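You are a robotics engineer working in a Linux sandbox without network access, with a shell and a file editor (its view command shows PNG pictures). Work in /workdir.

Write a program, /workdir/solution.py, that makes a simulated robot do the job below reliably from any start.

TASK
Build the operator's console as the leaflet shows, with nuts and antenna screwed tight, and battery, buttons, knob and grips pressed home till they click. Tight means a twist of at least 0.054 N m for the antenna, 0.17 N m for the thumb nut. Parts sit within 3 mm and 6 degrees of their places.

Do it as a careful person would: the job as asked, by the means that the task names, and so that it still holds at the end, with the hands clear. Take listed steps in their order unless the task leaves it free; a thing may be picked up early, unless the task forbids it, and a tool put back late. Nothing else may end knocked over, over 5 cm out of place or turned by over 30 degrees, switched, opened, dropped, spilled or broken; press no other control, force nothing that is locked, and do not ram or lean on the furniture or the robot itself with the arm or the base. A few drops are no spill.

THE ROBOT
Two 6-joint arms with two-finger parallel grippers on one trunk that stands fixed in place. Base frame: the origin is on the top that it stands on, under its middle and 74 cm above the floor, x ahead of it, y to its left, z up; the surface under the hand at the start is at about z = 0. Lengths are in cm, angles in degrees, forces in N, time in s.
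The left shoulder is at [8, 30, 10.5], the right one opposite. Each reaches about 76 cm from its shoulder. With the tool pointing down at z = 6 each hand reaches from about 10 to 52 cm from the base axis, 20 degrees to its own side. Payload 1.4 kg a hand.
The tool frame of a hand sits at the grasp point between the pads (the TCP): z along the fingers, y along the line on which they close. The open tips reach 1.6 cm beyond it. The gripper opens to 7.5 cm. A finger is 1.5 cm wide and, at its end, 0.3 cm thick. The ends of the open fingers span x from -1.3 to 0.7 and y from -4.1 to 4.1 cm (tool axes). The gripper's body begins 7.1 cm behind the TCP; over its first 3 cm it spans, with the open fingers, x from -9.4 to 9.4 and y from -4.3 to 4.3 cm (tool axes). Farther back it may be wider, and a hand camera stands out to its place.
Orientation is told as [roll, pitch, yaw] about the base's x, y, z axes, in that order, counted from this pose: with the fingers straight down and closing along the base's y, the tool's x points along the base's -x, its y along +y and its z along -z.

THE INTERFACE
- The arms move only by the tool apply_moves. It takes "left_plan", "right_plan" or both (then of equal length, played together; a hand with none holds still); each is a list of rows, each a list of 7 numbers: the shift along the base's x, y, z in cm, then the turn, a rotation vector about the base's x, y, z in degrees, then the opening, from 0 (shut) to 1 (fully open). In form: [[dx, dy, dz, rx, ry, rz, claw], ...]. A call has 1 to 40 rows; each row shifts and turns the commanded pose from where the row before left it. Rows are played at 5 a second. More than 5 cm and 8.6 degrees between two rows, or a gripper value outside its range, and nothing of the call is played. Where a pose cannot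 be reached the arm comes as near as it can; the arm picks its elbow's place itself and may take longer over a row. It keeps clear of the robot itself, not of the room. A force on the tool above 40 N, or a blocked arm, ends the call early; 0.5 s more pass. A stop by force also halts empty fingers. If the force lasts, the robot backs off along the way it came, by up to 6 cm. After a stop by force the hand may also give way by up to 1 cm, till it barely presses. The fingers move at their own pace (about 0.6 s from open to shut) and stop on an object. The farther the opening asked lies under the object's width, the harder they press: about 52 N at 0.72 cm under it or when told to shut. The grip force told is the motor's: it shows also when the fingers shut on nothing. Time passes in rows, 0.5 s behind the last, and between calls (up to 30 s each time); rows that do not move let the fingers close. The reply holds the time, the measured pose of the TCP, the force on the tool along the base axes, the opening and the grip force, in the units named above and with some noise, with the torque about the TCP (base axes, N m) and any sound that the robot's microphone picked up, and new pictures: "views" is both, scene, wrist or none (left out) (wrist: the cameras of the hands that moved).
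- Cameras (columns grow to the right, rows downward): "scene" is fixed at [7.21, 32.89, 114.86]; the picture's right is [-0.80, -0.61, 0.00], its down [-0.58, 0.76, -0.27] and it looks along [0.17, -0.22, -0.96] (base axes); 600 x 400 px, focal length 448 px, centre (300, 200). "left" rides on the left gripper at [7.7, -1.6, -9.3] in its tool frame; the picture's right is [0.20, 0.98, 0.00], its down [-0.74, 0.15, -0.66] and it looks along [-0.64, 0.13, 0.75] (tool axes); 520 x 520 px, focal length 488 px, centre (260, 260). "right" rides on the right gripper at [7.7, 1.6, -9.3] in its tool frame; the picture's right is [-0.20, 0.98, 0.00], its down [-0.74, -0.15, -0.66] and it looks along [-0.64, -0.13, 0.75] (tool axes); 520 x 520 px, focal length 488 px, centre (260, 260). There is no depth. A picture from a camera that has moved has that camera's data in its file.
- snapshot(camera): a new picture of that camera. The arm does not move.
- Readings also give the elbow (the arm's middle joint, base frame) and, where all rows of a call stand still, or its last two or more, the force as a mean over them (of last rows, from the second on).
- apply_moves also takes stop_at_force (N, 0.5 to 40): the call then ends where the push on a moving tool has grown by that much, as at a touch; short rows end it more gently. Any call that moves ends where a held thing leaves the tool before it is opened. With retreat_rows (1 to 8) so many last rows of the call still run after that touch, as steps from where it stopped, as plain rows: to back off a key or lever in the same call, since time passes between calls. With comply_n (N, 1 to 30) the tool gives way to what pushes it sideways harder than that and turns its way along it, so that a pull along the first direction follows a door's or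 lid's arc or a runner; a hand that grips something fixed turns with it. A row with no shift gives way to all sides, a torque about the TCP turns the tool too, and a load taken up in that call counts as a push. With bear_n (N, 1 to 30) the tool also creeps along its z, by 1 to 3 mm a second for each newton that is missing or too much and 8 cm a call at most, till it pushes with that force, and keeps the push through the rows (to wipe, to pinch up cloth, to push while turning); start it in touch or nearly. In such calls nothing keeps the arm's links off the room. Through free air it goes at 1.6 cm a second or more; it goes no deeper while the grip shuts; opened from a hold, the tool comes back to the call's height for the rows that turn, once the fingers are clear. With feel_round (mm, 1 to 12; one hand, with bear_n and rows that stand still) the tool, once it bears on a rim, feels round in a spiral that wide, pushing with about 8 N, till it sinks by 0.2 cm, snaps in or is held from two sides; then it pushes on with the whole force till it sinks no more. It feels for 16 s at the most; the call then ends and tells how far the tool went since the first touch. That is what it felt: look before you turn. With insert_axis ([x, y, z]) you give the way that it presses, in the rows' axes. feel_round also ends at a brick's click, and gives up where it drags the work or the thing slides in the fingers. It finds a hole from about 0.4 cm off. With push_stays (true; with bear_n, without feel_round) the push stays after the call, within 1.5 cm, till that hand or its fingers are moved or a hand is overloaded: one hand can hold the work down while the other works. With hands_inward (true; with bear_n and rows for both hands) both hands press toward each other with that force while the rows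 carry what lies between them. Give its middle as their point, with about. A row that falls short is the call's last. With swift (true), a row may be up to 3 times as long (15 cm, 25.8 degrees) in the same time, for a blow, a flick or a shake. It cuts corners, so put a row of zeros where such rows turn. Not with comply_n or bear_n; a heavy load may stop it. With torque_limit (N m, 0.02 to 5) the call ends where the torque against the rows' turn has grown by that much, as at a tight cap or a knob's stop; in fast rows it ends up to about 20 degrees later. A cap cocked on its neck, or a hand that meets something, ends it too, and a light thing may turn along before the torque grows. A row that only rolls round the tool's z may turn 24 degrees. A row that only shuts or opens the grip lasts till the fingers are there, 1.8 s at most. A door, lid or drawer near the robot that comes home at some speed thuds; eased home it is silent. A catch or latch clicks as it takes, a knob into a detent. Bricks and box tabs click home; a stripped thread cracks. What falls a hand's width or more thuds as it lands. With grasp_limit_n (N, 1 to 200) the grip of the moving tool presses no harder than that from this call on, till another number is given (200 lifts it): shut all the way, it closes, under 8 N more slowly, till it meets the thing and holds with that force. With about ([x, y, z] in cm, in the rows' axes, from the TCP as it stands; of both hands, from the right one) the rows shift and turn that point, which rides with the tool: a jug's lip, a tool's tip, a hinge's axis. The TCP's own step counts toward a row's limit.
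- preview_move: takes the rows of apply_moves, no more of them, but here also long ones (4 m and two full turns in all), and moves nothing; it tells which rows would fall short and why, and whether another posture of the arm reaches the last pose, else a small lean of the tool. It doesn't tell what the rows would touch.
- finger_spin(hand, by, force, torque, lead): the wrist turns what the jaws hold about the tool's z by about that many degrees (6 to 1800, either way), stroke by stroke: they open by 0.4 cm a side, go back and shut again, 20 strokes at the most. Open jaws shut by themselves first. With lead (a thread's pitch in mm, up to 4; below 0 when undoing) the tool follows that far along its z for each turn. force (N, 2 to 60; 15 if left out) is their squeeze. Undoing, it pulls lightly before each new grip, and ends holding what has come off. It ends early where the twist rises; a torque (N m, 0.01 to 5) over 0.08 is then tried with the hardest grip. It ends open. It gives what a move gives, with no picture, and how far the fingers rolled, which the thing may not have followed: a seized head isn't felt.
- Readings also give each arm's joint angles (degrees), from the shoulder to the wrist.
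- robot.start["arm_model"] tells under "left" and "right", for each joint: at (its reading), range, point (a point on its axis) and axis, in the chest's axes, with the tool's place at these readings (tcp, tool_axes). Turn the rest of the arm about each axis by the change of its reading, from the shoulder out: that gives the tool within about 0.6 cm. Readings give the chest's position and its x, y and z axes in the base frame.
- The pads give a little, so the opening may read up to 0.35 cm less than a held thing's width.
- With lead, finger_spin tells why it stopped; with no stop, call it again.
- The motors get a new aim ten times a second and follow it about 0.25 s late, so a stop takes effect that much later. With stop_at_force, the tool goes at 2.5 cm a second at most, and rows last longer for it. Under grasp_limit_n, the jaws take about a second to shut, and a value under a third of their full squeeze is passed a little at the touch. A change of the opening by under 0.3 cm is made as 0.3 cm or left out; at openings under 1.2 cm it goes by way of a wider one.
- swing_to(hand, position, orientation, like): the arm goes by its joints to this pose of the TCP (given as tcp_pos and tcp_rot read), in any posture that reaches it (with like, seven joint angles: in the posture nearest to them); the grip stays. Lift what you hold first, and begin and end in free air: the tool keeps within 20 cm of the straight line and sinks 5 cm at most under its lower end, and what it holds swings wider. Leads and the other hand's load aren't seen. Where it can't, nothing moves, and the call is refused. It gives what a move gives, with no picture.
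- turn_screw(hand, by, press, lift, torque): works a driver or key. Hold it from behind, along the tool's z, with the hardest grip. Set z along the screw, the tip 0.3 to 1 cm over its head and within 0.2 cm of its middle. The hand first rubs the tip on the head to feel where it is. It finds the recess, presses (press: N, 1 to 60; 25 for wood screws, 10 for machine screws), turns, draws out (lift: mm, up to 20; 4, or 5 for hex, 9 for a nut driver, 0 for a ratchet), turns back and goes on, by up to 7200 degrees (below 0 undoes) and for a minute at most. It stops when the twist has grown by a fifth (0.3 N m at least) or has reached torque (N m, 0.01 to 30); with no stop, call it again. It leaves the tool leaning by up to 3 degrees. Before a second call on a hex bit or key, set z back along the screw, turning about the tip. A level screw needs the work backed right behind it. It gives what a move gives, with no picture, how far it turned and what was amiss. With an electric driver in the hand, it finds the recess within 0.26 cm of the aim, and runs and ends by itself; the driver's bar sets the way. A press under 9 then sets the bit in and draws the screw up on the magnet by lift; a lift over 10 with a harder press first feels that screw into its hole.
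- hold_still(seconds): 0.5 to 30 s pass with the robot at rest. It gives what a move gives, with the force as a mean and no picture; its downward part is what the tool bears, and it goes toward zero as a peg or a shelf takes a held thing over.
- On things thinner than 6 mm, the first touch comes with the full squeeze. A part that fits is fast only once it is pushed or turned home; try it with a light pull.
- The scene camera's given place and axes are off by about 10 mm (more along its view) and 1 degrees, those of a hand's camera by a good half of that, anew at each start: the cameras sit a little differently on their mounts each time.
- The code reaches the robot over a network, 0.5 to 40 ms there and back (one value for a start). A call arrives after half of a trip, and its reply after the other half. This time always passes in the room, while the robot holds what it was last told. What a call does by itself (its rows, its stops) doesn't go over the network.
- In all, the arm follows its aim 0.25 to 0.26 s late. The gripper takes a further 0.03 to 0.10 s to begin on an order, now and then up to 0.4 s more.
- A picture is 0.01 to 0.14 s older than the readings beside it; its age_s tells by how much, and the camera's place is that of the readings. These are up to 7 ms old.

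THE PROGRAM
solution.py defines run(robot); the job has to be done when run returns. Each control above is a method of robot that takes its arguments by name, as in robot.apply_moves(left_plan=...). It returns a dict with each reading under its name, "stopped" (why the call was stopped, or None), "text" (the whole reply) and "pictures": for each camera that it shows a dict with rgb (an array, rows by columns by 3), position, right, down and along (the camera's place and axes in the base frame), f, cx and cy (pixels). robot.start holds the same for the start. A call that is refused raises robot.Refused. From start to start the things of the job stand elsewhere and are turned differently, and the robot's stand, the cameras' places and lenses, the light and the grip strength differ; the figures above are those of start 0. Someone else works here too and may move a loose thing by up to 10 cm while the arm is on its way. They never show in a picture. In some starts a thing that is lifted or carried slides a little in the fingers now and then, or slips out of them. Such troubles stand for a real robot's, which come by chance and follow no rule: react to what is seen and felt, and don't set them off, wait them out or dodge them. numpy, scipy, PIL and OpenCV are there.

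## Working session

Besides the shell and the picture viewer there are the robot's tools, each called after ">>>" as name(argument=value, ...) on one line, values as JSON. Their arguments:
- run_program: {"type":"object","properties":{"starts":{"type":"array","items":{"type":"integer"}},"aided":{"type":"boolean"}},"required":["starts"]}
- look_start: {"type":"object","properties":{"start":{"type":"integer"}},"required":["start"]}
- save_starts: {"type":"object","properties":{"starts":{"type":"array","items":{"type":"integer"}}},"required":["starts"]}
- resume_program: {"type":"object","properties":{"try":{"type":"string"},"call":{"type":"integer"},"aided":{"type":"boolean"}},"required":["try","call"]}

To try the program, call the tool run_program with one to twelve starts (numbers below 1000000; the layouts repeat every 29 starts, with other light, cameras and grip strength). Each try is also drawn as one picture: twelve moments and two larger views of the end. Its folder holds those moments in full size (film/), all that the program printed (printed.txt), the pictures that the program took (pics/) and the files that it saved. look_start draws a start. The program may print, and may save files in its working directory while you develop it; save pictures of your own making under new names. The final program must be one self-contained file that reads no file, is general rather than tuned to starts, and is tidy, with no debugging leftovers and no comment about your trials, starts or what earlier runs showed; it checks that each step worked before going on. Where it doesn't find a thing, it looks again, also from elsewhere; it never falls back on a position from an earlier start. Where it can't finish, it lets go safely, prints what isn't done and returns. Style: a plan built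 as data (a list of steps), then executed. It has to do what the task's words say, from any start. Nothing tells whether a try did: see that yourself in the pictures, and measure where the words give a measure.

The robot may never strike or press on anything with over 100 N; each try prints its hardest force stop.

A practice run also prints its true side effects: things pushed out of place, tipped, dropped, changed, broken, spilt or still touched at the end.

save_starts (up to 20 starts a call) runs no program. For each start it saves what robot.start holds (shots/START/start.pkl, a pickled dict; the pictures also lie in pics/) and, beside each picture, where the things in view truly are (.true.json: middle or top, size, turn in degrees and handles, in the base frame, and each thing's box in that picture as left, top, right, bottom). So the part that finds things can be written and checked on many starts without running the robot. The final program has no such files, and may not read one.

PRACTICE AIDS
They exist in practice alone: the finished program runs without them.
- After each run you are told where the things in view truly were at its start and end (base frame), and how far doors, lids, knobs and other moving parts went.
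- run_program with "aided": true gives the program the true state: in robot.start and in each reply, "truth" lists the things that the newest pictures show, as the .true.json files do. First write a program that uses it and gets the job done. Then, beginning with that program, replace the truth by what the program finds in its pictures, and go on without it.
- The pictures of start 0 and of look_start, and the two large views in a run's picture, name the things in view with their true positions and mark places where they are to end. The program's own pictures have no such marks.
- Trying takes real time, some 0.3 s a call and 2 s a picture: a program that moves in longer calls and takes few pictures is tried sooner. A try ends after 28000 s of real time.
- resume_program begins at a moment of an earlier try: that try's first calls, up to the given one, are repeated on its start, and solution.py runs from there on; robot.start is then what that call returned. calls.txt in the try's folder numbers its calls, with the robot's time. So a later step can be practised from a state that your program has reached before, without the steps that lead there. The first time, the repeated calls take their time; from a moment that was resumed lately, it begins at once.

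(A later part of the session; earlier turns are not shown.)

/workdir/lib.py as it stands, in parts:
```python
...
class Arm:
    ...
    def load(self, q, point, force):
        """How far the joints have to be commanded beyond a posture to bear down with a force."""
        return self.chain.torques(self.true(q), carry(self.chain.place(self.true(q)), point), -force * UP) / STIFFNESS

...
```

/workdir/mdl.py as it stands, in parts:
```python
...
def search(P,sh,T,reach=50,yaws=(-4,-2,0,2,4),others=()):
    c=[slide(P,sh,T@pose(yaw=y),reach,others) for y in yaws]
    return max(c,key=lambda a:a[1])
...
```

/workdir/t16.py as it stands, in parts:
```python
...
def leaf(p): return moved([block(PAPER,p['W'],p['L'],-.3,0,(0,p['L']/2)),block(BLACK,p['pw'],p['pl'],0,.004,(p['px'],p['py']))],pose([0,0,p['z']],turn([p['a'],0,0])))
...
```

```bash
cd /workdir; cat src/g_paths.py; cat src/x_run.py 2>/dev/null || cat x_run.py; cat build.py go.sh
```

```text
# ----------------------------------------------------------------------------------------------
# Room to move: the hand as a cloud of balls, everything else as upright boxes with round corners
# ----------------------------------------------------------------------------------------------

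PARK = np.array([0.0, -38.0, 112.0, 82.0, 90.0, 0.0])
CRUISE = 8.5
TRUNK = [[0, 0, 0, 5.5, 5.5, 5.5, -1, 13], [0, 0, 0, 4, 4, 4, -1, 200],
         *([6, y, 0, 3.4, 10.2, 1, -1, 2] for y in (-30, 30)), *([6, y, 0, 4, 4, 4, -1, 15] for y in (-30, 30))]
FEET = np.array([[6, 30], [6, -30], [0, 0]])


def feet_near(frame):
    """The ways from a pose to those feet of the arms and the trunk that a hand there might meet."""
    return [way for way in FEET - frame[:2, 3] if norm(way) < 20]


def between(a, b, spacing):
    return np.linspace(a, b, int(np.linalg.norm(np.subtract(b, a), axis=-1).max() / spacing) + 2)


def finger_cloud():
    rings = np.vstack([between(a, b, 0.9)[:-1] for a, b in zip(FINGER, FINGER[1:])])
    return np.vstack([between(ring[a], ring[b], 0.7) for ring in rings for a, b in ((0, 1), (3, 2))])


def body_cloud():
    under = [(x, y, -7.9, 0.8) for x in np.linspace(-8.7, 8.7, 14) for y in np.linspace(-3.7, 3.7, 7)]
    sides = [(x, y, -10.5, 2.3) for x in np.linspace(-7.6, 7.9, 6) for y in (-2.5, 2.5)]
    return np.array(under + sides + [(-4.4, 0, -14, 5.5)])


FINGER_CLOUD, BODY_CLOUD = finger_cloud(), body_cloud()


def hand_cloud(opening):
    one = np.c_[FINGER_CLOUD + [0, opening / 2, 0], np.zeros(len(FINGER_CLOUD))]
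    return np.vstack([one, one * [1, -1, 1, 1], BODY_CLOUD])


def part_cloud(kind, frame):
    """The sides and the underside of a part."""
    points = []
    for rings, _ in kind.bulk:
        rings = rings[:, ::2] if rings.shape[1] > 12 and np.ptp(rings[0], axis=0).max() < 5 else rings
        lines = [*zip(rings[0], rings[-1]), *zip(rings[0], np.roll(rings[0], 1, 0)), *zip(rings[0], rings[0, ::-1])]
        points += [between(a, b, 1.0) for a, b in lines]
    points = np.unique((np.vstack(points) / 0.3).round(), axis=0) * 0.3
    return np.c_[carry(frame, points), np.zeros(len(points))]


def boxes_of(kind, ground, rest):
    """Rows of x, y, yaw, half length, half width, corner radius, bottom and top."""
    rows = []
    for rings, _ in kind.bulk:
        points = carry(rest, rings.reshape(-1, 3))
        low, high = points.min(0), points.max(0)
        half, middle = (high - low)[:2] / 2, (high + low) / 2
        corner = (half.sum() - np.abs(points - middle)[:, :2].sum(1).max()) / (2 - np.sqrt(2))
        rows.append([*carry(ground, middle)[:2], yaw_of(ground), *half, min(corner, *half), -1, high[2]])
    return rows


class Room:
    """What an arm has to keep clear of."""

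    def __init__(self, arm, wall, but=None):
        self.arm, world = arm, arm.world
        self.boxes = [*TRUNK, [0, wall + 50, 0, 200, 50, 0, -1, 200], [8, -30 * arm.side, 0, 22, 7, 5, 14, 50]]
        for thing in world.things:
            if thing.known and thing is not but:
                self.boxes += boxes_of(thing.kind, world.ground(thing), thing.rest)

    def gaps(self, balls, table=True, boxes=None):
        """How far each ball (x, y, z, radius) stays from everything, up to 3 cm."""
        flat = balls.reshape(-1, 4).astype(np.float32)
        x, y, z, radius = np.ascontiguousarray(flat.T)
        gaps = np.minimum(z - radius, 3) if table else np.full(len(z), 3.0)
        low, high = (flat[:, :3] - flat[:, 3:]).min(0) - 3, (flat[:, :3] + flat[:, 3:]).max(0) + 3
        for cx, cy, yaw, length, width, corner, bottom, top in boxes or self.boxes:
            cos, sin = np.cos(np.radians(yaw)), np.sin(np.radians(yaw))
            dx, dy = abs(cos) * length + abs(sin) * width, abs(sin) * length + abs(cos) * width
            if cx + dx < low[0] or cx - dx > high[0] or cy + dy < low[1] or cy - dy > high[1] or top < low[2]:
                continue
            near = np.flatnonzero((np.abs(x - cx) - radius < dx + 3) & (np.abs(y - cy) - radius < dy + 3)
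                                  & (z - radius < top + 3))
            u = np.abs((x[near] - cx) * cos + (y[near] - cy) * sin) - length + corner
            v = np.abs((y[near] - cy) * cos - (x[near] - cx) * sin) - width + corner
            side = np.hypot(u.clip(0), v.clip(0)) + np.maximum(u, v).clip(None, 0) - corner
            over = np.maximum(z[near] - top, bottom - z[near])
            gap = np.hypot(side.clip(0), over.clip(0)) + np.maximum(side, over).clip(None, 0)
            gaps[near] = np.minimum(gaps[near], gap - radius[near])
        return gaps.reshape(balls.shape[:-1])

    def balls(self, postures, cloud):
        tool, pivots, _ = self.arm.chain.links(self.arm.true(postures))
        tool, pivots = self.arm.stand() @ tool, carry(self.arm.stand(), pivots)
        points = cloud[:, :3] @ tool[:, :3, :3].swapaxes(1, 2) + tool[:, None, :3, 3]
        points = np.concatenate([points, pivots[:, 2:5], (pivots[:, 2:3] + pivots[:, 3:4]) / 2], 1)
        radii = np.broadcast_to(np.r_[cloud[:, 3], 6, 5, 4.5, 5][:, None], points.shape[:2] + (1,))
        return np.concatenate([points, radii], 2)

    def clearance(self, postures, cloud, table=True):
        return self.gaps(self.balls(postures, cloud), table).min(1) if len(postures) else np.zeros(0)

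    def retreat(self, tools, rise):
        """The shifts that take tools up by rise and, close to the arm's foot, away from that between the jaws."""
        away = (tools[..., :3, 3] - self.arm.chain.pivots[0]) * [1, 1, 0]
        free = unit(np.cross(tools[..., :3, 1], UP))
        run = np.clip(17 - np.linalg.norm(away, axis=-1, keepdims=True), 0, max(rise - 1.5, 0))
        return UP * rise + run * free * (free * unit(away)).sum(-1, keepdims=True)

    def permits(self, tool, opening):
        """Asks the robot whether it finds the way down to a pose clear of its own body."""
        arm = self.arm
        down = self.column(arm.posture(tool)[0], 7)[::-1]
        frames = arm.chain.place(np.vstack([np.linspace(arm.aim, down[0], 9)[1:-1], down]))
        rows = rows_of(arm.sent, frames, opening / WIDEST)[0]
        return "fall short" not in arm.robot.preview_move(**{arm.name + "_plan": rows})["text"]

    def risk(self, tool, opening):
        """What it costs that the hand comes close to the robot's own body at a pose."""
        cost = np.inf
        for spare, price in ((0.4, 4.0), (1.3, 0.0)):
            if not all(self.permits(pose([*spare * unit(way), -0.2]) @ tool, opening) for way in feet_near(tool)):
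                break
            cost = price
        return cost

    def column(self, q, height):
        """Postures above q, a centimetre apart; where the wrist is at its end the tool tips over."""
        arm, count = self.arm, int(np.ceil(max(height, 0.01)))
        tool = arm.tool(q)
        goals = np.array([pose(self.retreat(tool, rise)) @ tool for rise in np.linspace(0, height, count + 1)])
        postures, margins = arm.posture(goals, q)
        postures[0] = q
        for number in range(1, count + 1):
            if margins[number] < 2 or np.abs(postures[number] - postures[number - 1]).max() > 9:
                postures[number], margins[number + 1:] = postures[number - 1], 0
                slopes = arm.chain.motions(postures[number], PAD)[:3, :3]
                shift = goals[number, :3, 3] - goals[number - 1, :3, 3]
                postures[number, :3] += np.linalg.solve(slopes @ slopes.T + 3e-4 * np.eye(3), slopes @ shift)
        return postures

    def route(self, start, goal, cloud, level=0.0):
        """A way up, across and down again, as low as it can be but not under level; None if there is none."""
        lows = [(ball[:, 2] - ball[:, 3]).min() for ball in self.balls(np.array([start, goal]), cloud)]
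        for top in np.arange(max(level, min(lows)), max(22, min(lows) + 1), 1.5):
            up, down = self.column(start, max(top - lows[0], 0)), self.column(goal, max(top - lows[1], 0))
            count = int(4 * strides(self.arm.chain.place(np.linspace(up[-1], down[-1], 6))).sum()) + 2
            across = np.linspace(up[-1], down[-1], min(count, 60))
            balls = self.balls(across, cloud)
            if (balls[..., 2] - balls[..., 3]).min() > level - 0.5 and self.gaps(balls).min() > 1.2:
                return [*up[1:], *down[::-1]]
        return None

    def viewpoint(self, spot, distance):
        """A posture from which the hand's camera looks down on a spot as steeply as it can."""
        arm = self.arm
        views = [(slant, turn([0, 0, bearing]) @ turn([0, slant, 0]) @ turn([0, 0, roll]) @ DOWN)
                 for slant in (0, 12, 24, 36) for bearing in range(0, 360 if slant else 1, 45)
                 for roll in range(0, 360, 30)]
        cameras = np.array([pose(spot - axes @ [0, -0.08 * distance, distance], axes) for _, axes in views])
        postures, margins = arm.posture(cameras @ inv(arm.mount()))
        costs = np.array([slant for slant, _ in views]) + 0.08 * np.abs(postures - arm.link).max(1)
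        usable = np.flatnonzero(margins > 4)
        balls = self.balls(postures[usable], hand_cloud(WIDEST)[::3]) if len(usable) else np.zeros((0, 1, 4))
        usable = usable[(self.gaps(balls).min(1) > 2.9) & (balls[..., 2].min(1) > CRUISE)] if len(usable) else usable
        return postures[usable[costs[usable].argmin()]] if len(usable) else None
RESUME=None;UPTO=19
def run(robot):
    import traceback
    if RESUME: job=restore(robot,f'/workdir/runs/{RESUME[0]}/ck{RESUME[1]:02d}.pkl');first=RESUME[1]
    else:
        job=Job(Recorder(robot));first=0
        job.begin()
    n=first
    try:
        for n in range(first,UPTO):
            checkpoint(job,n)
            _STATE['limit']=min(_STATE['clock']+650,3800) if _STATE['clock'] else 9999
            if not job.install(PLAN[n]):
                print('FAILED step',n);break
        else:
            checkpoint(job,UPTO)
            for arm in job.arms: job.park(arm)
    except Exception as e:
        print('step',n,repr(e));note(traceback.format_exc())
    print('cpu',round(_tm.process_time()))
import sys,glob,re
src="\n\n".join(open(f).read() for f in sorted(glob.glob('/workdir/src/*.py')))
if sys.argv[1:]==['final']:
    src="".join(l for l in src.splitlines(True) if not l.rstrip().endswith('#dbg'))
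    open('/workdir/solution.py','w').write(src)
else:
    lib=src+"\n\n"+open('/workdir/harness.py').read()
    open('/workdir/lib.py','w').write(lib)
    if sys.argv[1:]: open('/workdir/solution.py','w').write(lib+"\n\n"+open(sys.argv[1]).read())
#!/bin/bash
# go.sh [RUN k [UPTO]] : build, fresh or resuming
cd /workdir
if [ -n "$1" ] && [ "$1" != "-" ]; then sed -i "1s/.*/RESUME=('$1',$2);UPTO=${3:-19}/" x_run.py; grep "CHECKPOINT $2 " runs/$1/notes.txt; else sed -i "1s/.*/RESUME=None;UPTO=${2:-19}/" x_run.py; fi
python build.py x_run.py && python -m py_compile solution.py
```

```bash
cd /workdir; grep -h "TROUBLE" runs/0{29,30,35,36}_*/notes.txt | sed 's/^[ 0-9.:]*//' | cut -c1-90 | sed 's/[0-9.]\+/N/g' | sort | uniq -c | sort -rn | head -30; for r in runs/0{29,30,35,36}_*; do n=$(grep -c "left the" $r/notes.txt); [ $n -gt 0 ] && echo $r $n; done; cat harness.py | head -90
```

```text
     21 [N Ns] TROUBLE the arm cannot get there
     19 [N Ns] TROUBLE the face panel is not where it was
     12 [N Ns] TROUBLE no grip suits the dust boot
     11 [N Ns] TROUBLE the fingers have not taken the ball grip properly
     10 [N Ns] TROUBLE no grip suits the face panel
      7 [N Ns] TROUBLE the yellow button is nowhere to be seen
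      7 [N Ns] TROUBLE the thumb nut does not go in
      7 [N Ns] TROUBLE the dial knob does not click
      6 [N Ns] TROUBLE the stop button does not click
      6 [N Ns] TROUBLE the fingers have not taken the dial knob properly
      6 [N Ns] TROUBLE the battery does not click
      6 [N Ns] TROUBLE no grip suits the yellow button
      6 [N Ns] TROUBLE no grip suits the joystick module
      6 [N Ns] TROUBLE no grip suits the blue button
      5 [N Ns] TROUBLE the fingers have not taken the antenna properly
      5 [N Ns] TROUBLE the face panel is nowhere to be seen
      4 [N Ns] TROUBLE the part has moved in the fingers
      4 [N Ns] TROUBLE the green button is not where it was
      4 [N Ns] TROUBLE the fingers have not taken the yellow button properly
      4 [N Ns] TROUBLE the fingers have not taken the white button properly
      4 [N Ns] TROUBLE the fingers have not taken the blue button properly
      4 [N Ns] TROUBLE the dial knob is not where it was
      4 [N Ns] TROUBLE the antenna does not go in
      3 [N Ns] TROUBLE the radio module is not where it was
      3 [N Ns] TROUBLE the joystick module is nowhere to be seen
      3 [N Ns] TROUBLE the joystick module is not where it was
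      3 [N Ns] TROUBLE the fingers have not taken the green button properly
      3 [N Ns] TROUBLE stopped in row N (right hand): the held thing left the tool; the comman
      2 [N Ns] TROUBLE the yellow button is not where it was
      2 [N Ns] TROUBLE the yellow button does not click
runs/030_start25 2
runs/036_start1 2
runs/036_start25 4
# development only: logging around the real program
import pickle as _pk, time as _tm, os as _os
np.set_printoptions(precision=2, suppress=True, linewidth=220)
_LOG = None
_STATE = dict(calls=0, clock=0.0, looks=0, last=None)
def note(*items):
    global _LOG
    if _LOG is None: _LOG = open(_os.environ.get("NOTES", "notes.txt"), "w", buffering=1)
    print(f"[{_STATE['calls']} {_STATE['clock']:.0f}s]", *(f"{x:.2f}" if isinstance(x, (float, np.floating)) else x for x in items), file=_LOG)
def _pack(reply):
    d = {k: v for k, v in reply.items() if k != "pictures"}
    d["pictures"] = {c: {**{a: b for a, b in p.items() if a != "rgb"}, "png": cv2.imencode(".png", p["rgb"][:, :, ::-1])[1]} for c, p in (reply.get("pictures") or {}).items()}
    return d
class Recorder:
    def __init__(s, robot, calls=0):
        s._r = robot; s.start = robot.start; s.Refused = robot.Refused; _STATE["calls"] = calls
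        s._f = open("log.pkl", "wb"); _pk.dump(("start", {}, _pack(robot.start)), s._f)
    def __getattr__(s, name):
        if name.startswith("_"): raise AttributeError(name)
        def call(**k):
            if _STATE["clock"] > _STATE.get("limit", 1e9): raise RuntimeError("dev time limit")
            reply = getattr(s._r, name)(**k)
            _STATE["calls"] += 1; _STATE["clock"] = reply.get("clock", _STATE["clock"])
            _pk.dump((name, k, _pack(reply)), s._f); s._f.flush()
            extra = [l for l in reply["text"].split("\n") if l and not l.startswith(("clock", "left", "right", "chest", "taken", "stops so far"))]
            if extra and name not in ("snapshot", "preview_move"): note("TEXT", name, extra)
            return reply
        return call
def shown(look):
    P = look.picture; im = (255 * np.clip(P.smooth[:, :, ::-1] / 200, 0, 1) ** 0.7).astype(np.uint8)
    im = cv2.resize(im, None, fx=2, fy=2, interpolation=cv2.INTER_CUBIC)
    things = [t for t in look.world.things if t.known and P.frames(*look.body(t))]
    hand = P.hand
    items = [(*look.body(t), look.around(*look.body(t), [o for o in things if o is not t]), (255, 0, 255) if t in look.seen else (0, 0, 255), hand) for t in things]
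    items += [(*b, [], (0, 255, 0), [h for h in hand if h is not b]) for b in hand]
    for shape, frame, others, colour, P.hand in items:
        for px in Edges(P, shape, frame, others, most=500).pixels:
            x, y = np.round((px + .5) * 2 - .5).astype(int); im[y:y + 2, x:x + 2] = colour
    P.hand = hand
    _os.makedirs("looks", exist_ok=True); cv2.imwrite(f"looks/{_STATE['calls']:04d}.jpg", im, [1, 88])
    if _STATE.get("dump") is None: _STATE["dump"] = open("looks.pkl", "wb")
    w, a = look.world, look.arm
    _pk.dump(dict(call=_STATE["calls"], arm=a.name, camera=a.camera(), mount=a.mount(), opening=a.opening, gain=list(a.gains), held=a.held and (a.held.kind.name, a.hold, a.felt),
                  things=[(t.kind.name, w.frame(t), t in look.seen, t.step and t.step.place) for t in w.things if t.known]), _STATE["dump"]); _STATE["dump"].flush()
    note("LOOK", look.arm.name, look.arm.tool()[:3, 3], "seen", [t.kind.name for t in look.seen])

def checkpoint(job, index):
    robot = job.robot; job.robot = None
    for a in job.arms: a.robot = None; a.reply = None
    class P(_pk.Pickler):
        def persistent_id(s, o):
            if isinstance(o, Kind): return ("kind", o.name)
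            if isinstance(o, Step): return ("step", next(i for i, x in enumerate(PLAN) if x is o))
            if isinstance(o, type) and globals().get(o.__name__) is o: return ("class", o.__name__)
        def reducer_override(s, o):
            if type(o) in (Job, Arm, World, Thing, Chain): return object.__new__, (type(o),), o.__dict__
            return NotImplemented
    with open(f"ck{index:02d}.pkl", "wb") as f: P(f).dump((job, _STATE["calls"]))
    job.robot = robot
    for a in job.arms: a.robot = robot
    note("CHECKPOINT", index, "call", _STATE["calls"])
def restore(robot, path):
    class U(_pk.Unpickler):
        def persistent_load(s, k): return KINDS[k[1]] if k[0] == "kind" else PLAN[k[1]] if k[0] == "step" else globals()[k[1]]
    job, calls = U(open(path, "rb")).load()
    job.robot = Recorder(robot, calls)
    for a in job.arms: a.robot = job.robot; a.__dict__.setdefault("clicked", False); a.__dict__.setdefault("pinching", None); "gains" in a.__dict__ or a.__dict__.update(gains=[a.gain])
    for a in job.arms:
        if "sent" not in a.__dict__: a.read(robot.start); a.swing(a.q); a.lag[:] = a.lag.mean(0)
    for a in job.arms: a.chain.range[2, 0] = STRAIGHTEST; a.lag = a.lag.clip(-0.8, 0.8)
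    for t in job.world.things: t.__dict__.setdefault("failures", [])
    return job
def tell(job, reply, names):
    for t in reply.get("truth") or []:
        if t["name"] in names and t["foot_top_z"][0] > 0.2: note("TRUTH", t["name"], np.array(t["centre"]), t.get("yaw"), "tilt", t.get("tilt"), "foot", t["foot_top_z"])
```

```bash
cd /workdir; cat src/a_geom.py | sed -n 1,151p; cat rp.py; cat t38.py
```

```text
from collections import namedtuple
from contextlib import suppress
from functools import cached_property
from itertools import islice

import cv2
import numpy as np
from scipy.spatial import ConvexHull
from scipy.spatial.transform import Rotation

cv2.setNumThreads(1)


# ----------------------------------------------------------------------------------------------
# Poses: 4 x 4 matrices, lengths in cm, angles in degrees
# ----------------------------------------------------------------------------------------------

DOWN = np.diag([-1.0, 1.0, -1.0])
UP = np.array([0.0, 0.0, 1.0])


def turn(vector):
    return Rotation.from_rotvec(np.radians(vector)).as_matrix()


def turn_of(matrix):
    return np.degrees(Rotation.from_matrix(matrix[:3, :3]).as_rotvec())


def pose(place=(0, 0, 0), axes=None, yaw=0.0):
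    result = np.eye(4)
    result[:3, :3] = turn([0, 0, yaw]) if axes is None else axes
    result[:3, 3] = place
    return result


def nudge(step):
    """The pose that a small step (shift, then turn) stands for."""
    return pose(step[:3], turn(step[3:]))


def step_of(frame):
    return np.r_[frame[:3, 3], turn_of(frame)]


def inv(frame):
    return pose(-frame[:3, :3].T @ frame[:3, 3], frame[:3, :3].T)


def carry(frame, points):
    return np.asarray(points, float) @ frame[:3, :3].T + frame[:3, 3]


def transfer(frame, about):
    """The matrix that turns a small step in the axes of about into the same motion in the axes of frame."""
    between = inv(frame) @ about
    axes = between[:3, :3]
    return np.block([[axes, np.radians(np.cross(between[:3, 3], axes.T)).T], [np.zeros((3, 3)), axes]])


def yaw_of(frame):
    return np.degrees(np.arctan2(frame[1, 0] - frame[0, 1], frame[0, 0] + frame[1, 1]))


def tilt_of(frame):
    return np.degrees(np.arccos(np.clip(frame[2, 2], -1, 1)))


def wrap(angle, period=360.0):
    return (angle + period / 2) % period - period / 2


def norm(vector):
    return float(np.linalg.norm(vector))


def unit(vectors):
    return vectors / (np.linalg.norm(vectors, axis=-1, keepdims=True) + 1e-12)


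# ----------------------------------------------------------------------------------------------
# Shapes: unions of convex solids, each a stack of rings with a colour
# ----------------------------------------------------------------------------------------------

def stack(colour, outlines, heights, at=(0, 0)):
    rings = [np.c_[np.add(outline, at), np.full(len(outline), z)] for outline, z in zip(outlines, heights)]
    return np.array(rings), colour


def circle(radius, sides=24):
    angles = (np.arange(sides) + 0.5) * 2 * np.pi / sides
    return np.c_[np.cos(angles), np.sin(angles)] * radius * (1 + 3.29 / sides ** 2)


def oblong(length, width, corner=0.0):
    signs = np.array([[1, 1], [-1, 1], [-1, -1], [1, -1]])
    centres = signs * [length / 2 - corner, width / 2 - corner]
    if not corner:
        return centres
    angles = np.radians(90 * np.arange(4)[:, None] + np.linspace(0, 90, 6))
    return (centres[:, None] + corner * np.stack([np.cos(angles), np.sin(angles)], -1)).reshape(-1, 2)


def block(colour, length, width, z0, z1, at=(0, 0), corner=0.0):
    return stack(colour, [oblong(length, width, corner)] * 2, [z0, z1], at)


def lathe(colour, *profile, at=(0, 0)):
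    """A turned solid from (radius, height) pairs."""
    return stack(colour, [circle(radius) for radius, _ in profile], [z for _, z in profile], at)


def rod(colour, radius, z0, z1, at=(0, 0)):
    return lathe(colour, (radius, z0), (radius, z1), at=at)


def dome(radius, base, height, start=0):
    return [(radius * np.cos(angle), base + height * np.sin(angle)) for angle in np.radians(np.arange(start, 81, 16))]


def moved(solids, frame):
    return [(carry(frame, rings), colour) for rings, colour in solids]


class Shape:
    """The corners, faces and edges of a list of solids."""

    def __init__(self, solids):
        self.solids = solids
        corners, planes, edges, self.spans = [], [], [], []
        for rings, _ in solids:
            points = rings.reshape(-1, 3)
            first, face = sum(map(len, corners)), sum(map(len, planes))
            hull = ConvexHull(points)
            faces, number = np.unique(hull.equations.round(5) + 0.0, axis=0, return_inverse=True)
            number = number.ravel()
            found = np.vstack([np.c_[np.delete(hull.simplices, k, 1), number, number[hull.neighbors[:, k]]]
                               for k in range(3)])
            found = found[found[:, 2] < found[:, 3]]
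            if norm(rings[-1].mean(0) - rings[0].mean(0)) < 0.03:
                found = found[found[:, :2].min(1) >= rings.shape[1]]
            edges.append(found + [first, first, face, face])
            corners.append(points)
            planes.append(faces)
            self.spans.append((first, face, face + len(faces)))
        self.corners, self.edges, planes = np.vstack(corners), np.vstack(edges), np.vstack(planes)
        self.normals, self.offsets = planes[:, :3], -planes[:, 3]
        self.sharp = (self.normals[self.edges[:, 2]] * self.normals[self.edges[:, 3]]).sum(1) < 0.8
        self.colours = np.array([colour for _, colour in solids], float)
        self.middle = (self.corners.min(0) + self.corners.max(0)) / 2
        self.size = norm(np.ptp(self.corners, axis=0))
# rp.py SRC RUN call... : replays a run with the code that made it; dumps the job as it stood right after that call -> tmp/st_RUN_call.pkl
import os,sys,re,glob,pickle;os.environ['NOTES']='/dev/null'
src,RUN,calls=sys.argv[1],sys.argv[2],sorted(map(int,sys.argv[3:]))
head=open('/workdir/lib.py').read().split('# ---')[0]
exec(head+''.join(open(f).read()+'\n' for f in sorted(glob.glob(f'/workdir/{src}/*.py')))+open('/workdir/harness.py').read().replace('list(a.gains)','None'))
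shown=lambda look:None
cks=[(int(c),int(k)) for k,c in re.findall(r'CHECKPOINT (\d+) call (\d+)',open(f'/workdir/runs/{RUN}/notes.txt').read())]
f=open(f'/workdir/runs/{RUN}/log.pkl','rb');LOG=[]
while len(LOG)<=calls[-1]: LOG.append(pickle.load(f))
class Done(BaseException): pass
class Fake:
    Refused=ValueError
    def __init__(s,n,stop): s.n,s.stop,s.start=n,stop,LOG[0][2]
    def __getattr__(s,name):
        def call(**k):
            if name=='swing_to' and LOG[s.n+1][0]!=name: raise ValueError('refused')
            s.n+=1;nm,kk,r=LOG[s.n];assert nm==name,(s.n,nm,name)
            for p in r['pictures'].values(): p['rgb']=cv2.imdecode(p['png'],1)[:,:,::-1]
            if s.n==s.stop: raise Done
            return r
        return call
for call in calls:
    c,k=max(x for x in cks if x[0]<call)
    class U(_pk.Unpickler):
        def persistent_load(s, k): return KINDS[k[1]] if k[0] == "kind" else PLAN[k[1]] if k[0] == "step" else globals()[k[1]]
    job=U(open(f'/workdir/runs/{RUN}/ck{k:02d}.pkl','rb')).load()[0];job.robot=Fake(c,call)
    for a in job.arms: a.robot=job.robot;a.reply={}
    try: job.install(PLAN[k])
    except Done:
        job.data=LOG[call][2];os.chdir('/workdir/tmp');checkpoint(job,99);os.rename('ck99.pkl',f'st_{RUN}_{call}.pkl')
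import os;os.environ['NOTES']='/dev/null'
exec(open('/workdir/lib.py').read())
import sys
class R:
    start={};Refused=Exception
def load(run,k):
    class U(_pk.Unpickler):
        def persistent_load(s, k): return KINDS[k[1]] if k[0] == "kind" else PLAN[k[1]] if k[0] == "step" else globals()[k[1]]
    return U(open(f'/workdir/runs/{run}/ck{k:02d}.pkl','rb')).load()[0]
if __name__=='__main__' and len(sys.argv)>1:
  for a in sys.argv[1:]:
    s,k=a.split(':');j=load(f'029_start{s}',int(k))
    for arm in j.arms: print(a,arm.name,'lag+',arm.lag[0],'lag-',arm.lag[1])
```

```bash
cd /workdir; for r in 030_start25 036_start1 036_start25; do echo == $r; grep -n "left the" runs/$r/notes.txt | grep TEXT | cut -c1-330; done; echo; grep -A28 -m1 "TEXT.*left the" runs/036_start1/notes.txt | grep -v "late\|track\|blob" | cut -c1-200; echo; grep -B14 -m1 "TEXT.*left the" runs/036_start1/notes.txt | grep -v "late\|track\|blob" | cut -c1-200
```

```text
== 030_start25
736:[171 262s] TEXT apply_moves ['stopped in row 6 (right hand): the held thing left the tool; the commanded pose is now the measured one']
== 036_start1
395:[84 169s] TEXT apply_moves ['stopped in row 14 (right hand): the held thing left the tool; the commanded pose is now the measured one']
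== 036_start25
465:[92 199s] TEXT apply_moves ['stopped in row 25 (right hand): the held thing left the tool; the commanded pose is now the measured one']
4689:[1261 1965s] TEXT apply_moves ['stopped in row 10 (right hand): the held thing left the tool; the commanded pose is now the measured one']

[84 169s] TEXT apply_moves ['stopped in row 14 (right hand): the held thing left the tool; the commanded pose is now the measured one']
[85 169s] TROUBLE stopped in row 14 (right hand): the held thing left the tool; the commanded pose is now the measured one
[87 174s] DRIFT [-0.98  0.29  0.92 -7.6   6.    0.06]
[90 178s] DRIFT [-1.27  0.69  0.46 -6.01  6.57  0.26]
[93 184s] DRIFT [-1.39  0.45  0.76 -6.2   6.84 -1.25]
[96 190s] DRIFT [-1.47  1.85  1.15 -5.46  7.05 -1.43]
[99 194s] DRIFT [-1.43  0.96  1.46 -5.52  6.83 -1.99]
[102 198s] DRIFT [-1.16  0.39  1.58 -5.14  5.61 -0.59]
[105 203s] DRIFT [ 0.42  3.26  3.03 -5.55 -0.03  0.84]
[109 208s] LOOK right [ 41.67 -12.69  15.67] seen ['dust boot', 'leaflet']

[79 160s]   home 0.43 over 0.76 tilt 0.14
[80 162s]    settle 0.27
[81 163s]    settle -0.02
[81 163s] LOOK right [ 42.1  -12.25   2.84] seen ['case', 'radio module', 'dust boot']
[83 165s] GRIP radio module right opening 3.49 pad in part [-0.   -0.03  1.84] off [-0.03 -0.01 -0.04 -0.37 -0.01 -0.06]
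[83 165s] LOOK right [ 42.09 -12.23   2.84] seen ['radio module']
[84 169s] TEXT apply_moves ['stopped in row 14 (right hand): the held thing left the tool; the commanded pose is now the measured one']
```

```bash
cd /workdir; cat > t64.py <<'E'
import re,glob,collections,numpy as np
st=collections.defaultdict(list)
for f in sorted(glob.glob('runs/03[56]_*/notes.txt')):
    kind=None;best=None
    for l in open(f):
        m=re.search(r'GRIP (.*?) (left|right)',l)
        if m: kind=m[1]
        m=re.search(r'held (\d) edges ([\d.]+)',l)
        if m:
            if m[1]=='1': st[kind].append(float(m[2]))
            else: st[kind][-1]=max(st[kind][-1],float(m[2]))
for k,v in st.items(): print(k,len(v),np.quantile(v,[0.01,0.05,0.25,0.5,0.9]).round(2),(np.array(v)<0.5).mean().round(2))
E
python t64.py; grep -H "SLID" runs/03[056]_*/notes.txt | sed 's/runs.//;s/.notes.txt//' | awk '{ if ($5>6) print }' | cut -c1-130
```

```text
joystick module 183 [0.66 0.71 0.74 0.76 0.8 ] 0.01
radio module 57 [0.62 0.65 0.72 0.75 0.8 ] 0.0
battery 97 [0.55 0.59 0.65 0.68 0.73] 0.0
circuit board 79 [0.5  0.52 0.55 0.59 0.67] 0.01
face panel 83 [0.18 0.19 0.64 0.69 0.73] 0.1
thumb nut 165 [0.48 0.55 0.64 0.71 0.76] 0.03
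antenna 77 [0.54 0.57 0.64 0.69 0.77] 0.0
green button 74 [0.36 0.42 0.53 0.61 0.78] 0.14
yellow button 78 [0.44 0.47 0.55 0.6  0.71] 0.1
blue button 84 [0.26 0.34 0.39 0.42 0.53] 0.88
white button 76 [0.48 0.49 0.57 0.64 0.78] 0.07
stop button 77 [0.66 0.69 0.74 0.76 0.82] 0.0
dial knob 74 [0.59 0.6  0.67 0.75 0.89] 0.0
dust boot 147 [0.32 0.49 0.57 0.66 0.77] 0.05
ball grip 188 [0.45 0.47 0.55 0.67 0.76] 0.1
030_start1:[140 243s] SLID 5.72 18.90 [ 0.12 -0.03 -0.77 -0.68 -3.68 -0.63]
030_start17:[124 202s] SLID 16.55 14.48 [ 0.01  0.07 -0.52  2.58 -0.12  0.41]
030_start3:[26 64s] SLID 8.66 35.09 [ 0.03 -0.06 -0.77 -2.37 -0.79  0.34]
030_start3:[27 66s] SLID 8.66 8.84 [-0.02 -0.05  0.03 -3.53  0.48  0.02]
030_start3:[98 166s] SLID 6.48 8.65 [ 0.01  0.01 -0.23 -0.39 -0.24 -0.51]
030_start3:[171 260s] SLID 16.55 9.31 [-0.05  0.   -0.37 -0.02  2.08  0.2 ]
035_start13:[1147 1824s] SLID 4.74 8.19 [ 0.03 -0.04  0.58  0.07 -6.08 -0.71]
035_start14:[955 1584s] SLID 4.61 11.83 [-0.04 -0.03  0.67 -0.55 -2.43 -1.09]
035_start15:[237 345s] SLID 16.55 9.98 [-0.02  0.03 -0.26  1.15  0.58 -0.01]
035_start15:[1233 1890s] SLID 4.68 6.95 [-0.03 -0.03  0.41 -0.07  0.33 -0.04]
036_start18:[235 405s] SLID 29.21 11.07 [ 0.13 -0.04  0.07 -1.55 -4.94  0.1 ]
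036_start18:[263 490s] SLID 29.21 7.75 [-0.08  0.04 -0.03  1.32  3.09 -0.6 ]
036_start25:[58 139s] SLID 8.66 27.16 [ 0.08 -0.02 -0.72 -0.61 -2.82 -0.42]
036_start25:[220 399s] SLID 29.21 12.73 [ 0.01 -0.01 -0.39 -0.07 -0.02 -0.05]
036_start26:[288 626s] SLID 8.66 11.73 [ 0.04  0.06 -0.39  1.35 -1.28  0.32]
036_start27:[904 1481s] SLID 4.67 7.38 [  0.09  -0.     0.47  -1.56 -11.14  -1.75]
036_start7:[966 1601s] SLID 4.59 8.62 [-0.03  0.02  0.61 -0.77 -4.03  0.59]
```

```bash
cd /workdir; cat > t65.py <<'E'
import pickle,sys,numpy as np
run,a,b,arm=sys.argv[1],int(sys.argv[2]),int(sys.argv[3]),sys.argv[4]
f=open(f'runs/{run}/log.pkl','rb')
for n in range(b+1):
    nm,k,r=pickle.load(f)
    if n>=a:
        t=[(t['name'][:5],np.round(t['centre'],1).tolist(),t.get('tilt')) for t in r.get('truth') or [] if sys.argv[5] in t['name']]
        print(n,nm,len(k.get(arm+'_plan',[])),r.get(arm+'_tcp_pos'),r.get(arm+'_opening'),r.get(arm+'_force'),list(r['pictures']),t,r.get('heard'))
E
python t65.py 036_start1 83 91 right radio; python t65.py 036_start25 91 97 right radio; python t65.py 036_start25 1259 1264 right ball\ grip;  python t65.py 030_start25 169 174 right r; ls runs/036_start25/looks | sed -n 30,45p | tr '\n' ' '
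```

```text
83 snapshot 0 None None None ['right'] [('radio', [43.6, -11.7, 2.3], 0)] None
84 apply_moves 14 [35.82, -19.25, 5.91] 0.74 [0.2, 0.4, 1.1] ['right'] [('radio', [35.9, -19.8, 3.0], 0)] None
85 swing_to 0 [35.81, -19.22, 5.97] 0.74 [-0.5, 0.1, 1.1] [] [('radio', [35.9, -19.8, 3.0], 0)] None
86 apply_moves 3 [35.81, -19.22, 5.97] 0.74 [-0.2, 0.7, 0.1] [] [('radio', [35.9, -19.8, 3.0], 0)] None
87 apply_moves 15 [37.98, -25.09, 6.65] 0.74 [-1.2, 4.5, 10.7] ['right'] [('radio', [37.7, -24.5, 3.9], 9)] None
88 swing_to 0 [37.98, -25.08, 6.65] 0.74 [-1.7, 5.1, 10.1] [] [('radio', [37.7, -24.5, 3.9], 9)] None
89 swing_to 0 [37.85, -24.79, 6.84] 0.74 [0.7, 1.1, 4.9] [] [('radio', [37.7, -24.4, 3.9], 9)] None
90 apply_moves 11 [38.6, -26.74, 6.69] 0.74 [-1.3, 5.5, 9.3] ['right'] [('radio', [38.4, -26.0, 3.7], 10)] None
91 swing_to 0 [38.6, -26.74, 6.68] 0.74 [-2.1, 4.6, 9.2] [] [('radio', [38.4, -26.0, 3.7], 10)] None
91 snapshot 0 None None None ['right'] [('radio', [42.7, -9.4, 2.3], 0)] None
92 apply_moves 25 [35.46, -4.44, 6.16] 0.76 [-0.1, 0.9, 3.4] ['right'] [('radio', [35.7, -4.8, 3.8], 1)] None
93 swing_to 0 [35.48, -4.48, 6.17] 0.76 [0.0, 0.5, 1.8] [] [('radio', [35.7, -4.8, 3.8], 1)] None
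94 apply_moves 3 [35.48, -4.49, 6.18] 0.76 [0.2, -0.4, 1.4] [] [('radio', [35.7, -4.8, 3.8], 1)] None
95 apply_moves 10 [32.87, -15.19, 5.13] 0.76 [0.7, -1.3, 0.8] ['right'] [('radio', [33.0, -15.5, 2.9], 0)] None
96 apply_moves 4 [32.76, -14.89, 4.42] 0.76 [0.8, 0.8, 15.9] [] [('radio', [33.0, -15.3, 2.3], 0)] None
97 apply_moves 9 [32.84, -14.96, 4.3] 0.76 [-3.5, -0.8, 20.7] [] [('radio', [33.0, -15.3, 2.3], 0)] None
1259 apply_moves 1 [39.55, -35.22, 2.46] 2.48 [-1.3, -0.1, 0.9] [] [('ball ', [28.0, 11.1, 8.4], 0), ('ball ', [39.6, -35.2, 1.4], 0)] None
1260 snapshot 0 None None None ['right'] [('ball ', [28.0, 11.1, 8.4], 0), ('ball ', [39.6, -35.2, 1.4], 0)] None
1261 apply_moves 16 [35.85, -14.62, 9.59] 0.0 [0.7, -0.7, -2.1] ['right'] [('ball ', [28.0, 11.1, 8.4], 0), ('ball ', [30.3, -24.3, 1.4], 89)] None
1262 swing_to 0 [35.82, -14.67, 9.6] 0.0 [0.4, 1.0, 0.3] [] [('ball ', [28.0, 11.1, 8.4], 0), ('ball ', [30.0, -24.3, 1.3], 78)] None
1263 apply_moves 3 [35.82, -14.72, 9.62] 0.0 [0.4, 0.0, 0.6] [] [('ball ', [28.0, 11.1, 8.4], 0), ('ball ', [30.0, -24.3, 1.3], 79)] None
1264 apply_moves 1 [35.82, -14.73, 9.62] 1.01 [-1.1, -0.7, -0.4] [] [('ball ', [28.0, 11.1, 8.4], 0), ('ball ', [30.0, -24.3, 1.3], 79)] None
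169 apply_moves 1 [42.9, -17.38, 2.32] 2.3 [-0.5, -0.3, 3.0] [] [('circu', [43.0, -17.7, 2.1], 0), ('radio', [35.9, -4.8, 3.0], 0), ('batte', [35.7, 11.0, 1.9], 0), ('ball ', [14.2, 5.2, 1.4], 0), ('ball ', [39.6, -35.2, 1.4], 0), ('green', [13.1, -25.7, 0.7], 0)] None
170 snapshot 0 None None None ['right'] [('circu', [43.0, -17.7, 2.1], 0), ('radio', [35.9, -4.8, 3.0], 0), ('batte', [35.7, 11.0, 1.9], 0), ('ball ', [14.2, 5.2, 1.4], 0), ('ball ', [39.6, -35.2, 1.4], 0), ('green', [13.1, -25.7, 0.7], 0)] None
171 apply_moves 13 [41.42, -13.85, 13.03] 0.0 [0.0, 0.0, 0.5] ['right'] [('circu', [44.6, -16.7, 2.1], 0), ('radio', [35.9, -4.8, 3.0], 0), ('batte', [35.7, 11.0, 1.9], 0), ('ball ', [14.2, 5.2, 1.4], 0), ('ball ', [39.6, -35.2, 1.4], 0), ('green', [13.1, -25.7, 0.7], 0)] None
172 swing_to 0 [41.42, -13.86, 13.03] 0.0 [-1.2, -0.6, -0.7] [] [('circu', [44.6, -16.7, 2.1], 0), ('radio', [35.9, -4.8, 3.0], 0), ('batte', [35.7, 11.0, 1.9], 0), ('ball ', [14.2, 5.2, 1.4], 0), ('ball ', [39.6, -35.2, 1.4], 0), ('green', [13.1, -25.7, 0.7], 0)] None
173 apply_moves 3 [41.42, -13.86, 13.03] 0.0 [-1.3, -0.2, -0.5] [] [('circu', [44.6, -16.7, 2.1], 0), ('radio', [35.9, -4.8, 3.0], 0), ('batte', [35.7, 11.0, 1.9], 0), ('ball ', [14.2, 5.2, 1.4], 0), ('ball ', [39.6, -35.2, 1.4], 0), ('green', [13.1, -25.7, 0.7], 0)] None
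174 apply_moves 1 [41.43, -13.86, 13.04] 1.01 [0.4, 0.2, 0.5] [] [('circu', [44.6, -16.7, 2.1], 0), ('radio', [35.9, -4.8, 3.0], 0), ('batte', [35.7, 11.0, 1.9], 0), ('ball ', [14.2, 5.2, 1.4], 0), ('ball ', [39.6, -35.2, 1.4], 0), ('green', [13.1, -25.7, 0.7], 0)] None
0045.jpg 0049.jpg 0051.jpg 0054.jpg 0055.jpg 0057.jpg 0058.jpg 0059.jpg 0061.jpg 0063.jpg 0065.jpg 0069.jpg 0070.jpg 0073.jpg 0078.jpg 0079.jpg 
```

```bash
cd /workdir; grep -H "GRIP ball" runs/03[56]_*/notes.txt | sed 's/runs.//;s/.notes.txt//' | cut -c1-150 | tail -22; for r in 035_start13:1147 035_start14:955 035_start15:1233 036_start27:904 036_start7:966; do grep -B6 "^\[${r#*:} .*SLID" runs/${r%:*}/notes.txt | grep "PUSH\|GRIP\|home\|SUNK" | tail -1 | cut -c1-100; grep "^\[${r#*:} .*SUNK" runs/${r%:*}/notes.txt | cut -c1-100; done
```

```text
035_start14:[977 1617s] GRIP ball grip left opening 2.49 pad in part [ 0.   -0.01  1.45] off [ -0.02   0.    -0.05  -0.01   0.57 -74.9 ]
035_start14:[1011 1668s] GRIP ball grip right opening 2.49 pad in part [-0.04  0.01  1.44] off [  0.03   0.04  -0.03   2.19   1.21 -14.45]
035_start15:[1297 1990s] GRIP ball grip left opening 2.47 pad in part [ 0.11 -0.03  1.25] off [-0.11 -0.01  0.15  1.    0.01 -0.22]
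035_start15:[1329 2035s] GRIP ball grip left opening 2.46 pad in part [ 0.06 -0.01  1.56] off [  0.26  -0.16  -0.12 -16.37  -0.03 118.64]
036_start0:[1026 1678s] GRIP ball grip left opening 2.50 pad in part [ 0.06 -0.02  1.36] off [-0.06 -0.02  0.04 -0.23 -0.02 -0.27]
036_start0:[1060 1730s] GRIP ball grip right opening 2.46 pad in part [ 0.15 -0.    1.29] off [ -0.11   0.1    0.11  -0.25  -0.04 -45.81]
036_start11:[1241 2010s] GRIP ball grip left opening 2.51 pad in part [ 0.12 -0.02  1.37] off [ -0.12   0.02   0.03   0.16  -0.13 -14.98]
036_start11:[1267 2055s] GRIP ball grip right opening 2.48 pad in part [0.08 0.01 1.28] off [   0.07    0.03    0.12   -0.05    0.12 -149.75]
036_start16:[944 1607s] GRIP ball grip left opening 2.47 pad in part [ 0.04 -0.02  1.15] off [  0.05  -0.     0.25  -0.62  -0.2  149.91]
036_start16:[978 1660s] GRIP ball grip left opening 2.49 pad in part [0.02 0.   1.52] off [ 0.03 -0.07 -0.12 -3.76 -0.44 29.74]
036_start19:[974 1587s] GRIP ball grip left opening 2.48 pad in part [ 0.08 -0.02  1.26] off [-0.04 -0.06  0.14  0.13 -0.74 45.15]
036_start19:[1009 1649s] GRIP ball grip right opening 2.48 pad in part [0.05 0.01 1.23] off [   0.05    0.03    0.17    0.48   -0.1  -134.29]
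036_start25:[1228 1907s] GRIP ball grip left opening 2.52 pad in part [-0.15 -0.04  1.37] off [ -0.01  -0.17   0.03  -1.61  -0.08 -75.26]
036_start25:[1260 1963s] GRIP ball grip right opening 2.48 pad in part [ 0.11 -0.01  1.4 ] off [-0.04 -0.1  -0.    0.25 -0.05 59.53]
036_start25:[1301 2061s] GRIP ball grip right opening 2.81 pad in part [0.31 0.2  1.46] off [   0.3    -0.21   -0.06   -0.31   -0.38 -178.89]
036_start25:[1462 2389s] GRIP ball grip right opening 2.56 pad in part [ 0.07 -0.01  1.21] off [  0.05  -0.05   0.19  -0.11  -0.08 120.03]
036_start27:[927 1517s] GRIP ball grip left opening 2.48 pad in part [ 0.06 -0.02  1.29] off [   0.      0.07    0.11    0.44   -0.28 -104.18]
036_start27:[958 1559s] GRIP ball grip right opening 2.48 pad in part [0.17 0.01 1.25] off [ -0.09   0.22   0.13   6.11  -0.48 -44.63]
036_start3:[1229 1728s] GRIP ball grip left opening 2.46 pad in part [0.14 0.01 1.29] off [ -0.11   0.07   0.11  -0.35  -0.38 -30.11]
036_start3:[1259 1783s] GRIP ball grip right opening 2.48 pad in part [0.03 0.   1.23] off [   0.03    0.02    0.17    0.49   -0.2  -135.13]
036_start7:[1019 1675s] GRIP ball grip right opening 2.50 pad in part [0.11 0.01 1.27] off [   0.11    0.02    0.13    0.04   -0.1  -165.74]
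036_start7:[1057 1737s] GRIP ball grip right opening 2.47 pad in part [-0.01  0.02  1.45] off [  0.1    0.2   -0.02  12.29   0.09 -43.33]
[1145 1820s]   home 0.83 over 0.50 tilt 0.23
[1147 1824s] SUNK dust boot 0.55 below entry -0.18 [-0.1   0.51  3.68 -0.91 -5.52 -0.99]
[953 1580s]   home 0.65 over 0.56 tilt 0.43
[955 1584s] SUNK dust boot 0.55 below entry -0.20 [-0.09  0.52  3.7  -0.05 -2.24 -1.54]
[1231 1886s]   home 1.09 over 0.59 tilt 0.21
[1233 1890s] SUNK dust boot 0.55 below entry -0.17 [-0.17  0.7   3.67 -1.09  0.95 -0.43]
[902 1480s]   home 7.90 over 0.63 tilt 1.47
[964 1597s]   home 0.90 over 0.67 tilt 0.22
[966 1601s] SUNK dust boot 0.55 below entry -0.18 [-0.25  0.55  3.68 -1.75 -2.54  0.08]
```

```bash
cd /workdir; cat > t66.py <<'E'
import re,glob,numpy as np
for f in sorted(glob.glob('runs/03[056]_*/notes.txt')):
    last=None;leaf=None
    for l in open(f):
        if ' blob ' in l: last=l
        m=re.search(r'\[(\d+) .*FOUND (.*?) \[(.*?)\] (.*)',l)
        if not m: continue
        p=np.array(m[3].split(),float)
        if m[2]=='leaflet': leaf=p
        old=None if m[4].startswith('False') else np.array(m[4].strip('[] \n').split(),float)
        loc=None
        if leaf is not None:
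            a=np.radians(leaf[2]);d=p[:2]-leaf[:2];loc=np.array([d[0]*np.cos(a)+d[1]*np.sin(a),-d[0]*np.sin(a)+d[1]*np.cos(a)])
        near=loc is not None and abs(loc[0])<25 and loc[1]>-5 and m[2]!='leaflet'
        if near or (old is not None and np.hypot(*(old-p)[:2])>4):
            print(f[5:16],m[1],m[2][:9],p[:2].round(),None if old is None else old[:2].round(),'leaf',None if loc is None else loc.round(1),re.search(r"'([\d. ]+)'",last)[1])
E
python t66.py | awk 'NR<=70'
```

```text
030_start1/ 692 dial knob [ 54. -49.] [24. 22.] leaf [41.9 -2.5] 0.57 0.78 1.00
030_start11 572 dial knob [19. -9.] [28. 23.] leaf [ 11.5 -32.3] 0.42 0.63 0.72
030_start11 580 dial knob [28. 23.] [19. -9.] leaf [-20.8 -23.6] 0.69 1.01 0.77
030_start17 13 white but [52. -8.] None leaf [ 0.4 -4.4] 0.76 0.85 1.00
030_start23 153 dial knob [56.  9.] [15. 38.] leaf None 0.46 0.69 1.00
030_start6/ 6 radio mod [50.  4.] None leaf [ 0.1 -5. ] 0.68 0.87 1.00
030_start6/ 6 green but [50. -4.] None leaf [ 7.9 -4.8] 0.71 0.87 1.00
030_start7/ 88 dial knob [ 55. -32.] [33. 33.] leaf [22.2 -1.8] 0.44 0.64 0.88
030_start9/ 231 face pane [52. 35.] [45. 33.] leaf [-34.   -4.7] 0.61 0.87 0.32
035_start13 93 dial knob [55. 20.] [27. 20.] leaf None 0.41 0.64 0.99
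035_start15 215 dial knob [56. -1.] [17. 32.] leaf None 0.47 0.69 0.90
035_start15 517 white but [17. 32.] [33. 30.] leaf None 0.39 0.69 1.00
036_start0/ 722 dial knob [56. -9.] [24. 28.] leaf [16.3 -1.5] 0.44 0.60 1.00
036_start0/ 888 dial knob [24. 29.] [56. -9.] leaf [-21.6 -33. ] 0.60 0.97 1.00
036_start11 531 dial knob [19. -9.] [28. 24.] leaf [ 30.  -32.3] 0.45 0.63 0.73
036_start11 539 dial knob [28. 24.] [19. -9.] leaf [-20.8 -23.4] 0.67 1.02 0.85
036_start16 7 yellow bu [54. 15.] None leaf [11.7 -4.8] 0.72 0.92 1.00
036_start18 135 dial knob [54.  9.] [34. 49.] leaf [16.9 -1.7] 0.48 0.87 0.90
036_start19 7 dial knob [49. 49.] [28. 21.] leaf None 0.40 0.59 0.93
036_start19 8 dial knob [28. 21.] [49. 49.] leaf None 0.70 0.89 1.00
036_start19 103 dial knob [55.  2.] [29. 22.] leaf [-7.9 -2.5] 0.38 0.62 1.00
036_start19 109 dial knob [55. -8.] [55.  2.] leaf [ 2.3 -2.8] 0.50 0.79 0.97
036_start19 114 dial knob [ 55. -22.] [55. -8.] leaf [16.  -3.2] 0.40 0.63 1.00
036_start19 118 ball grip [ 47. -11.] [33.  8.] leaf [  5.5 -10.5] 0.54 0.77 1.00
036_start19 145 ball grip [33.  8.] [ 47. -11.] leaf [-14.5 -25. ] 0.57 0.77 1.00
036_start26 18 case [32.  8.] [28.  4.] leaf [ -7.7 -23.9] 0.42 0.67 0.30
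036_start26 18 leaflet [59. -2.] [51. -7.] leaf [0. 0.] 0.52 0.87 0.09
036_start26 150 dial knob [51.  6.] [22. 30.] leaf [-9.2 -7.6] 0.45 0.96 0.83
036_start27 78 dial knob [53. 33.] [33. 38.] leaf None 0.43 0.72 0.91
036_start7/ 15 leaflet [ 57. -27.] [57. -5.] leaf [-0.  0.] 0.44 1.03 0.11
036_start7/ 20 ball in i [ 60. -50.] None leaf [22.8  3.7] 0.74 0.93 1.00
036_start7/ 85 dial knob [ 55. -32.] [34. 33.] leaf [ 5.1 -1.8] 0.46 0.68 0.90
```

```bash
cd /workdir; python - <<'E'
import cv2,numpy as np
ims=[cv2.resize(cv2.imread(f'runs/{r}/looks/{n:04d}.jpg'),None,fx=.5,fy=.5,interpolation=cv2.INTER_AREA) for r,n in [('036_start0',722),('036_start11',531),('036_start18',135),('036_start19',109),('036_start19',118),('036_start27',78)]]
cv2.imwrite('tmp/s.png',np.vstack([np.hstack(ims[:3]),np.hstack(ims[3:])]))
E
```

```text
(no output)
```

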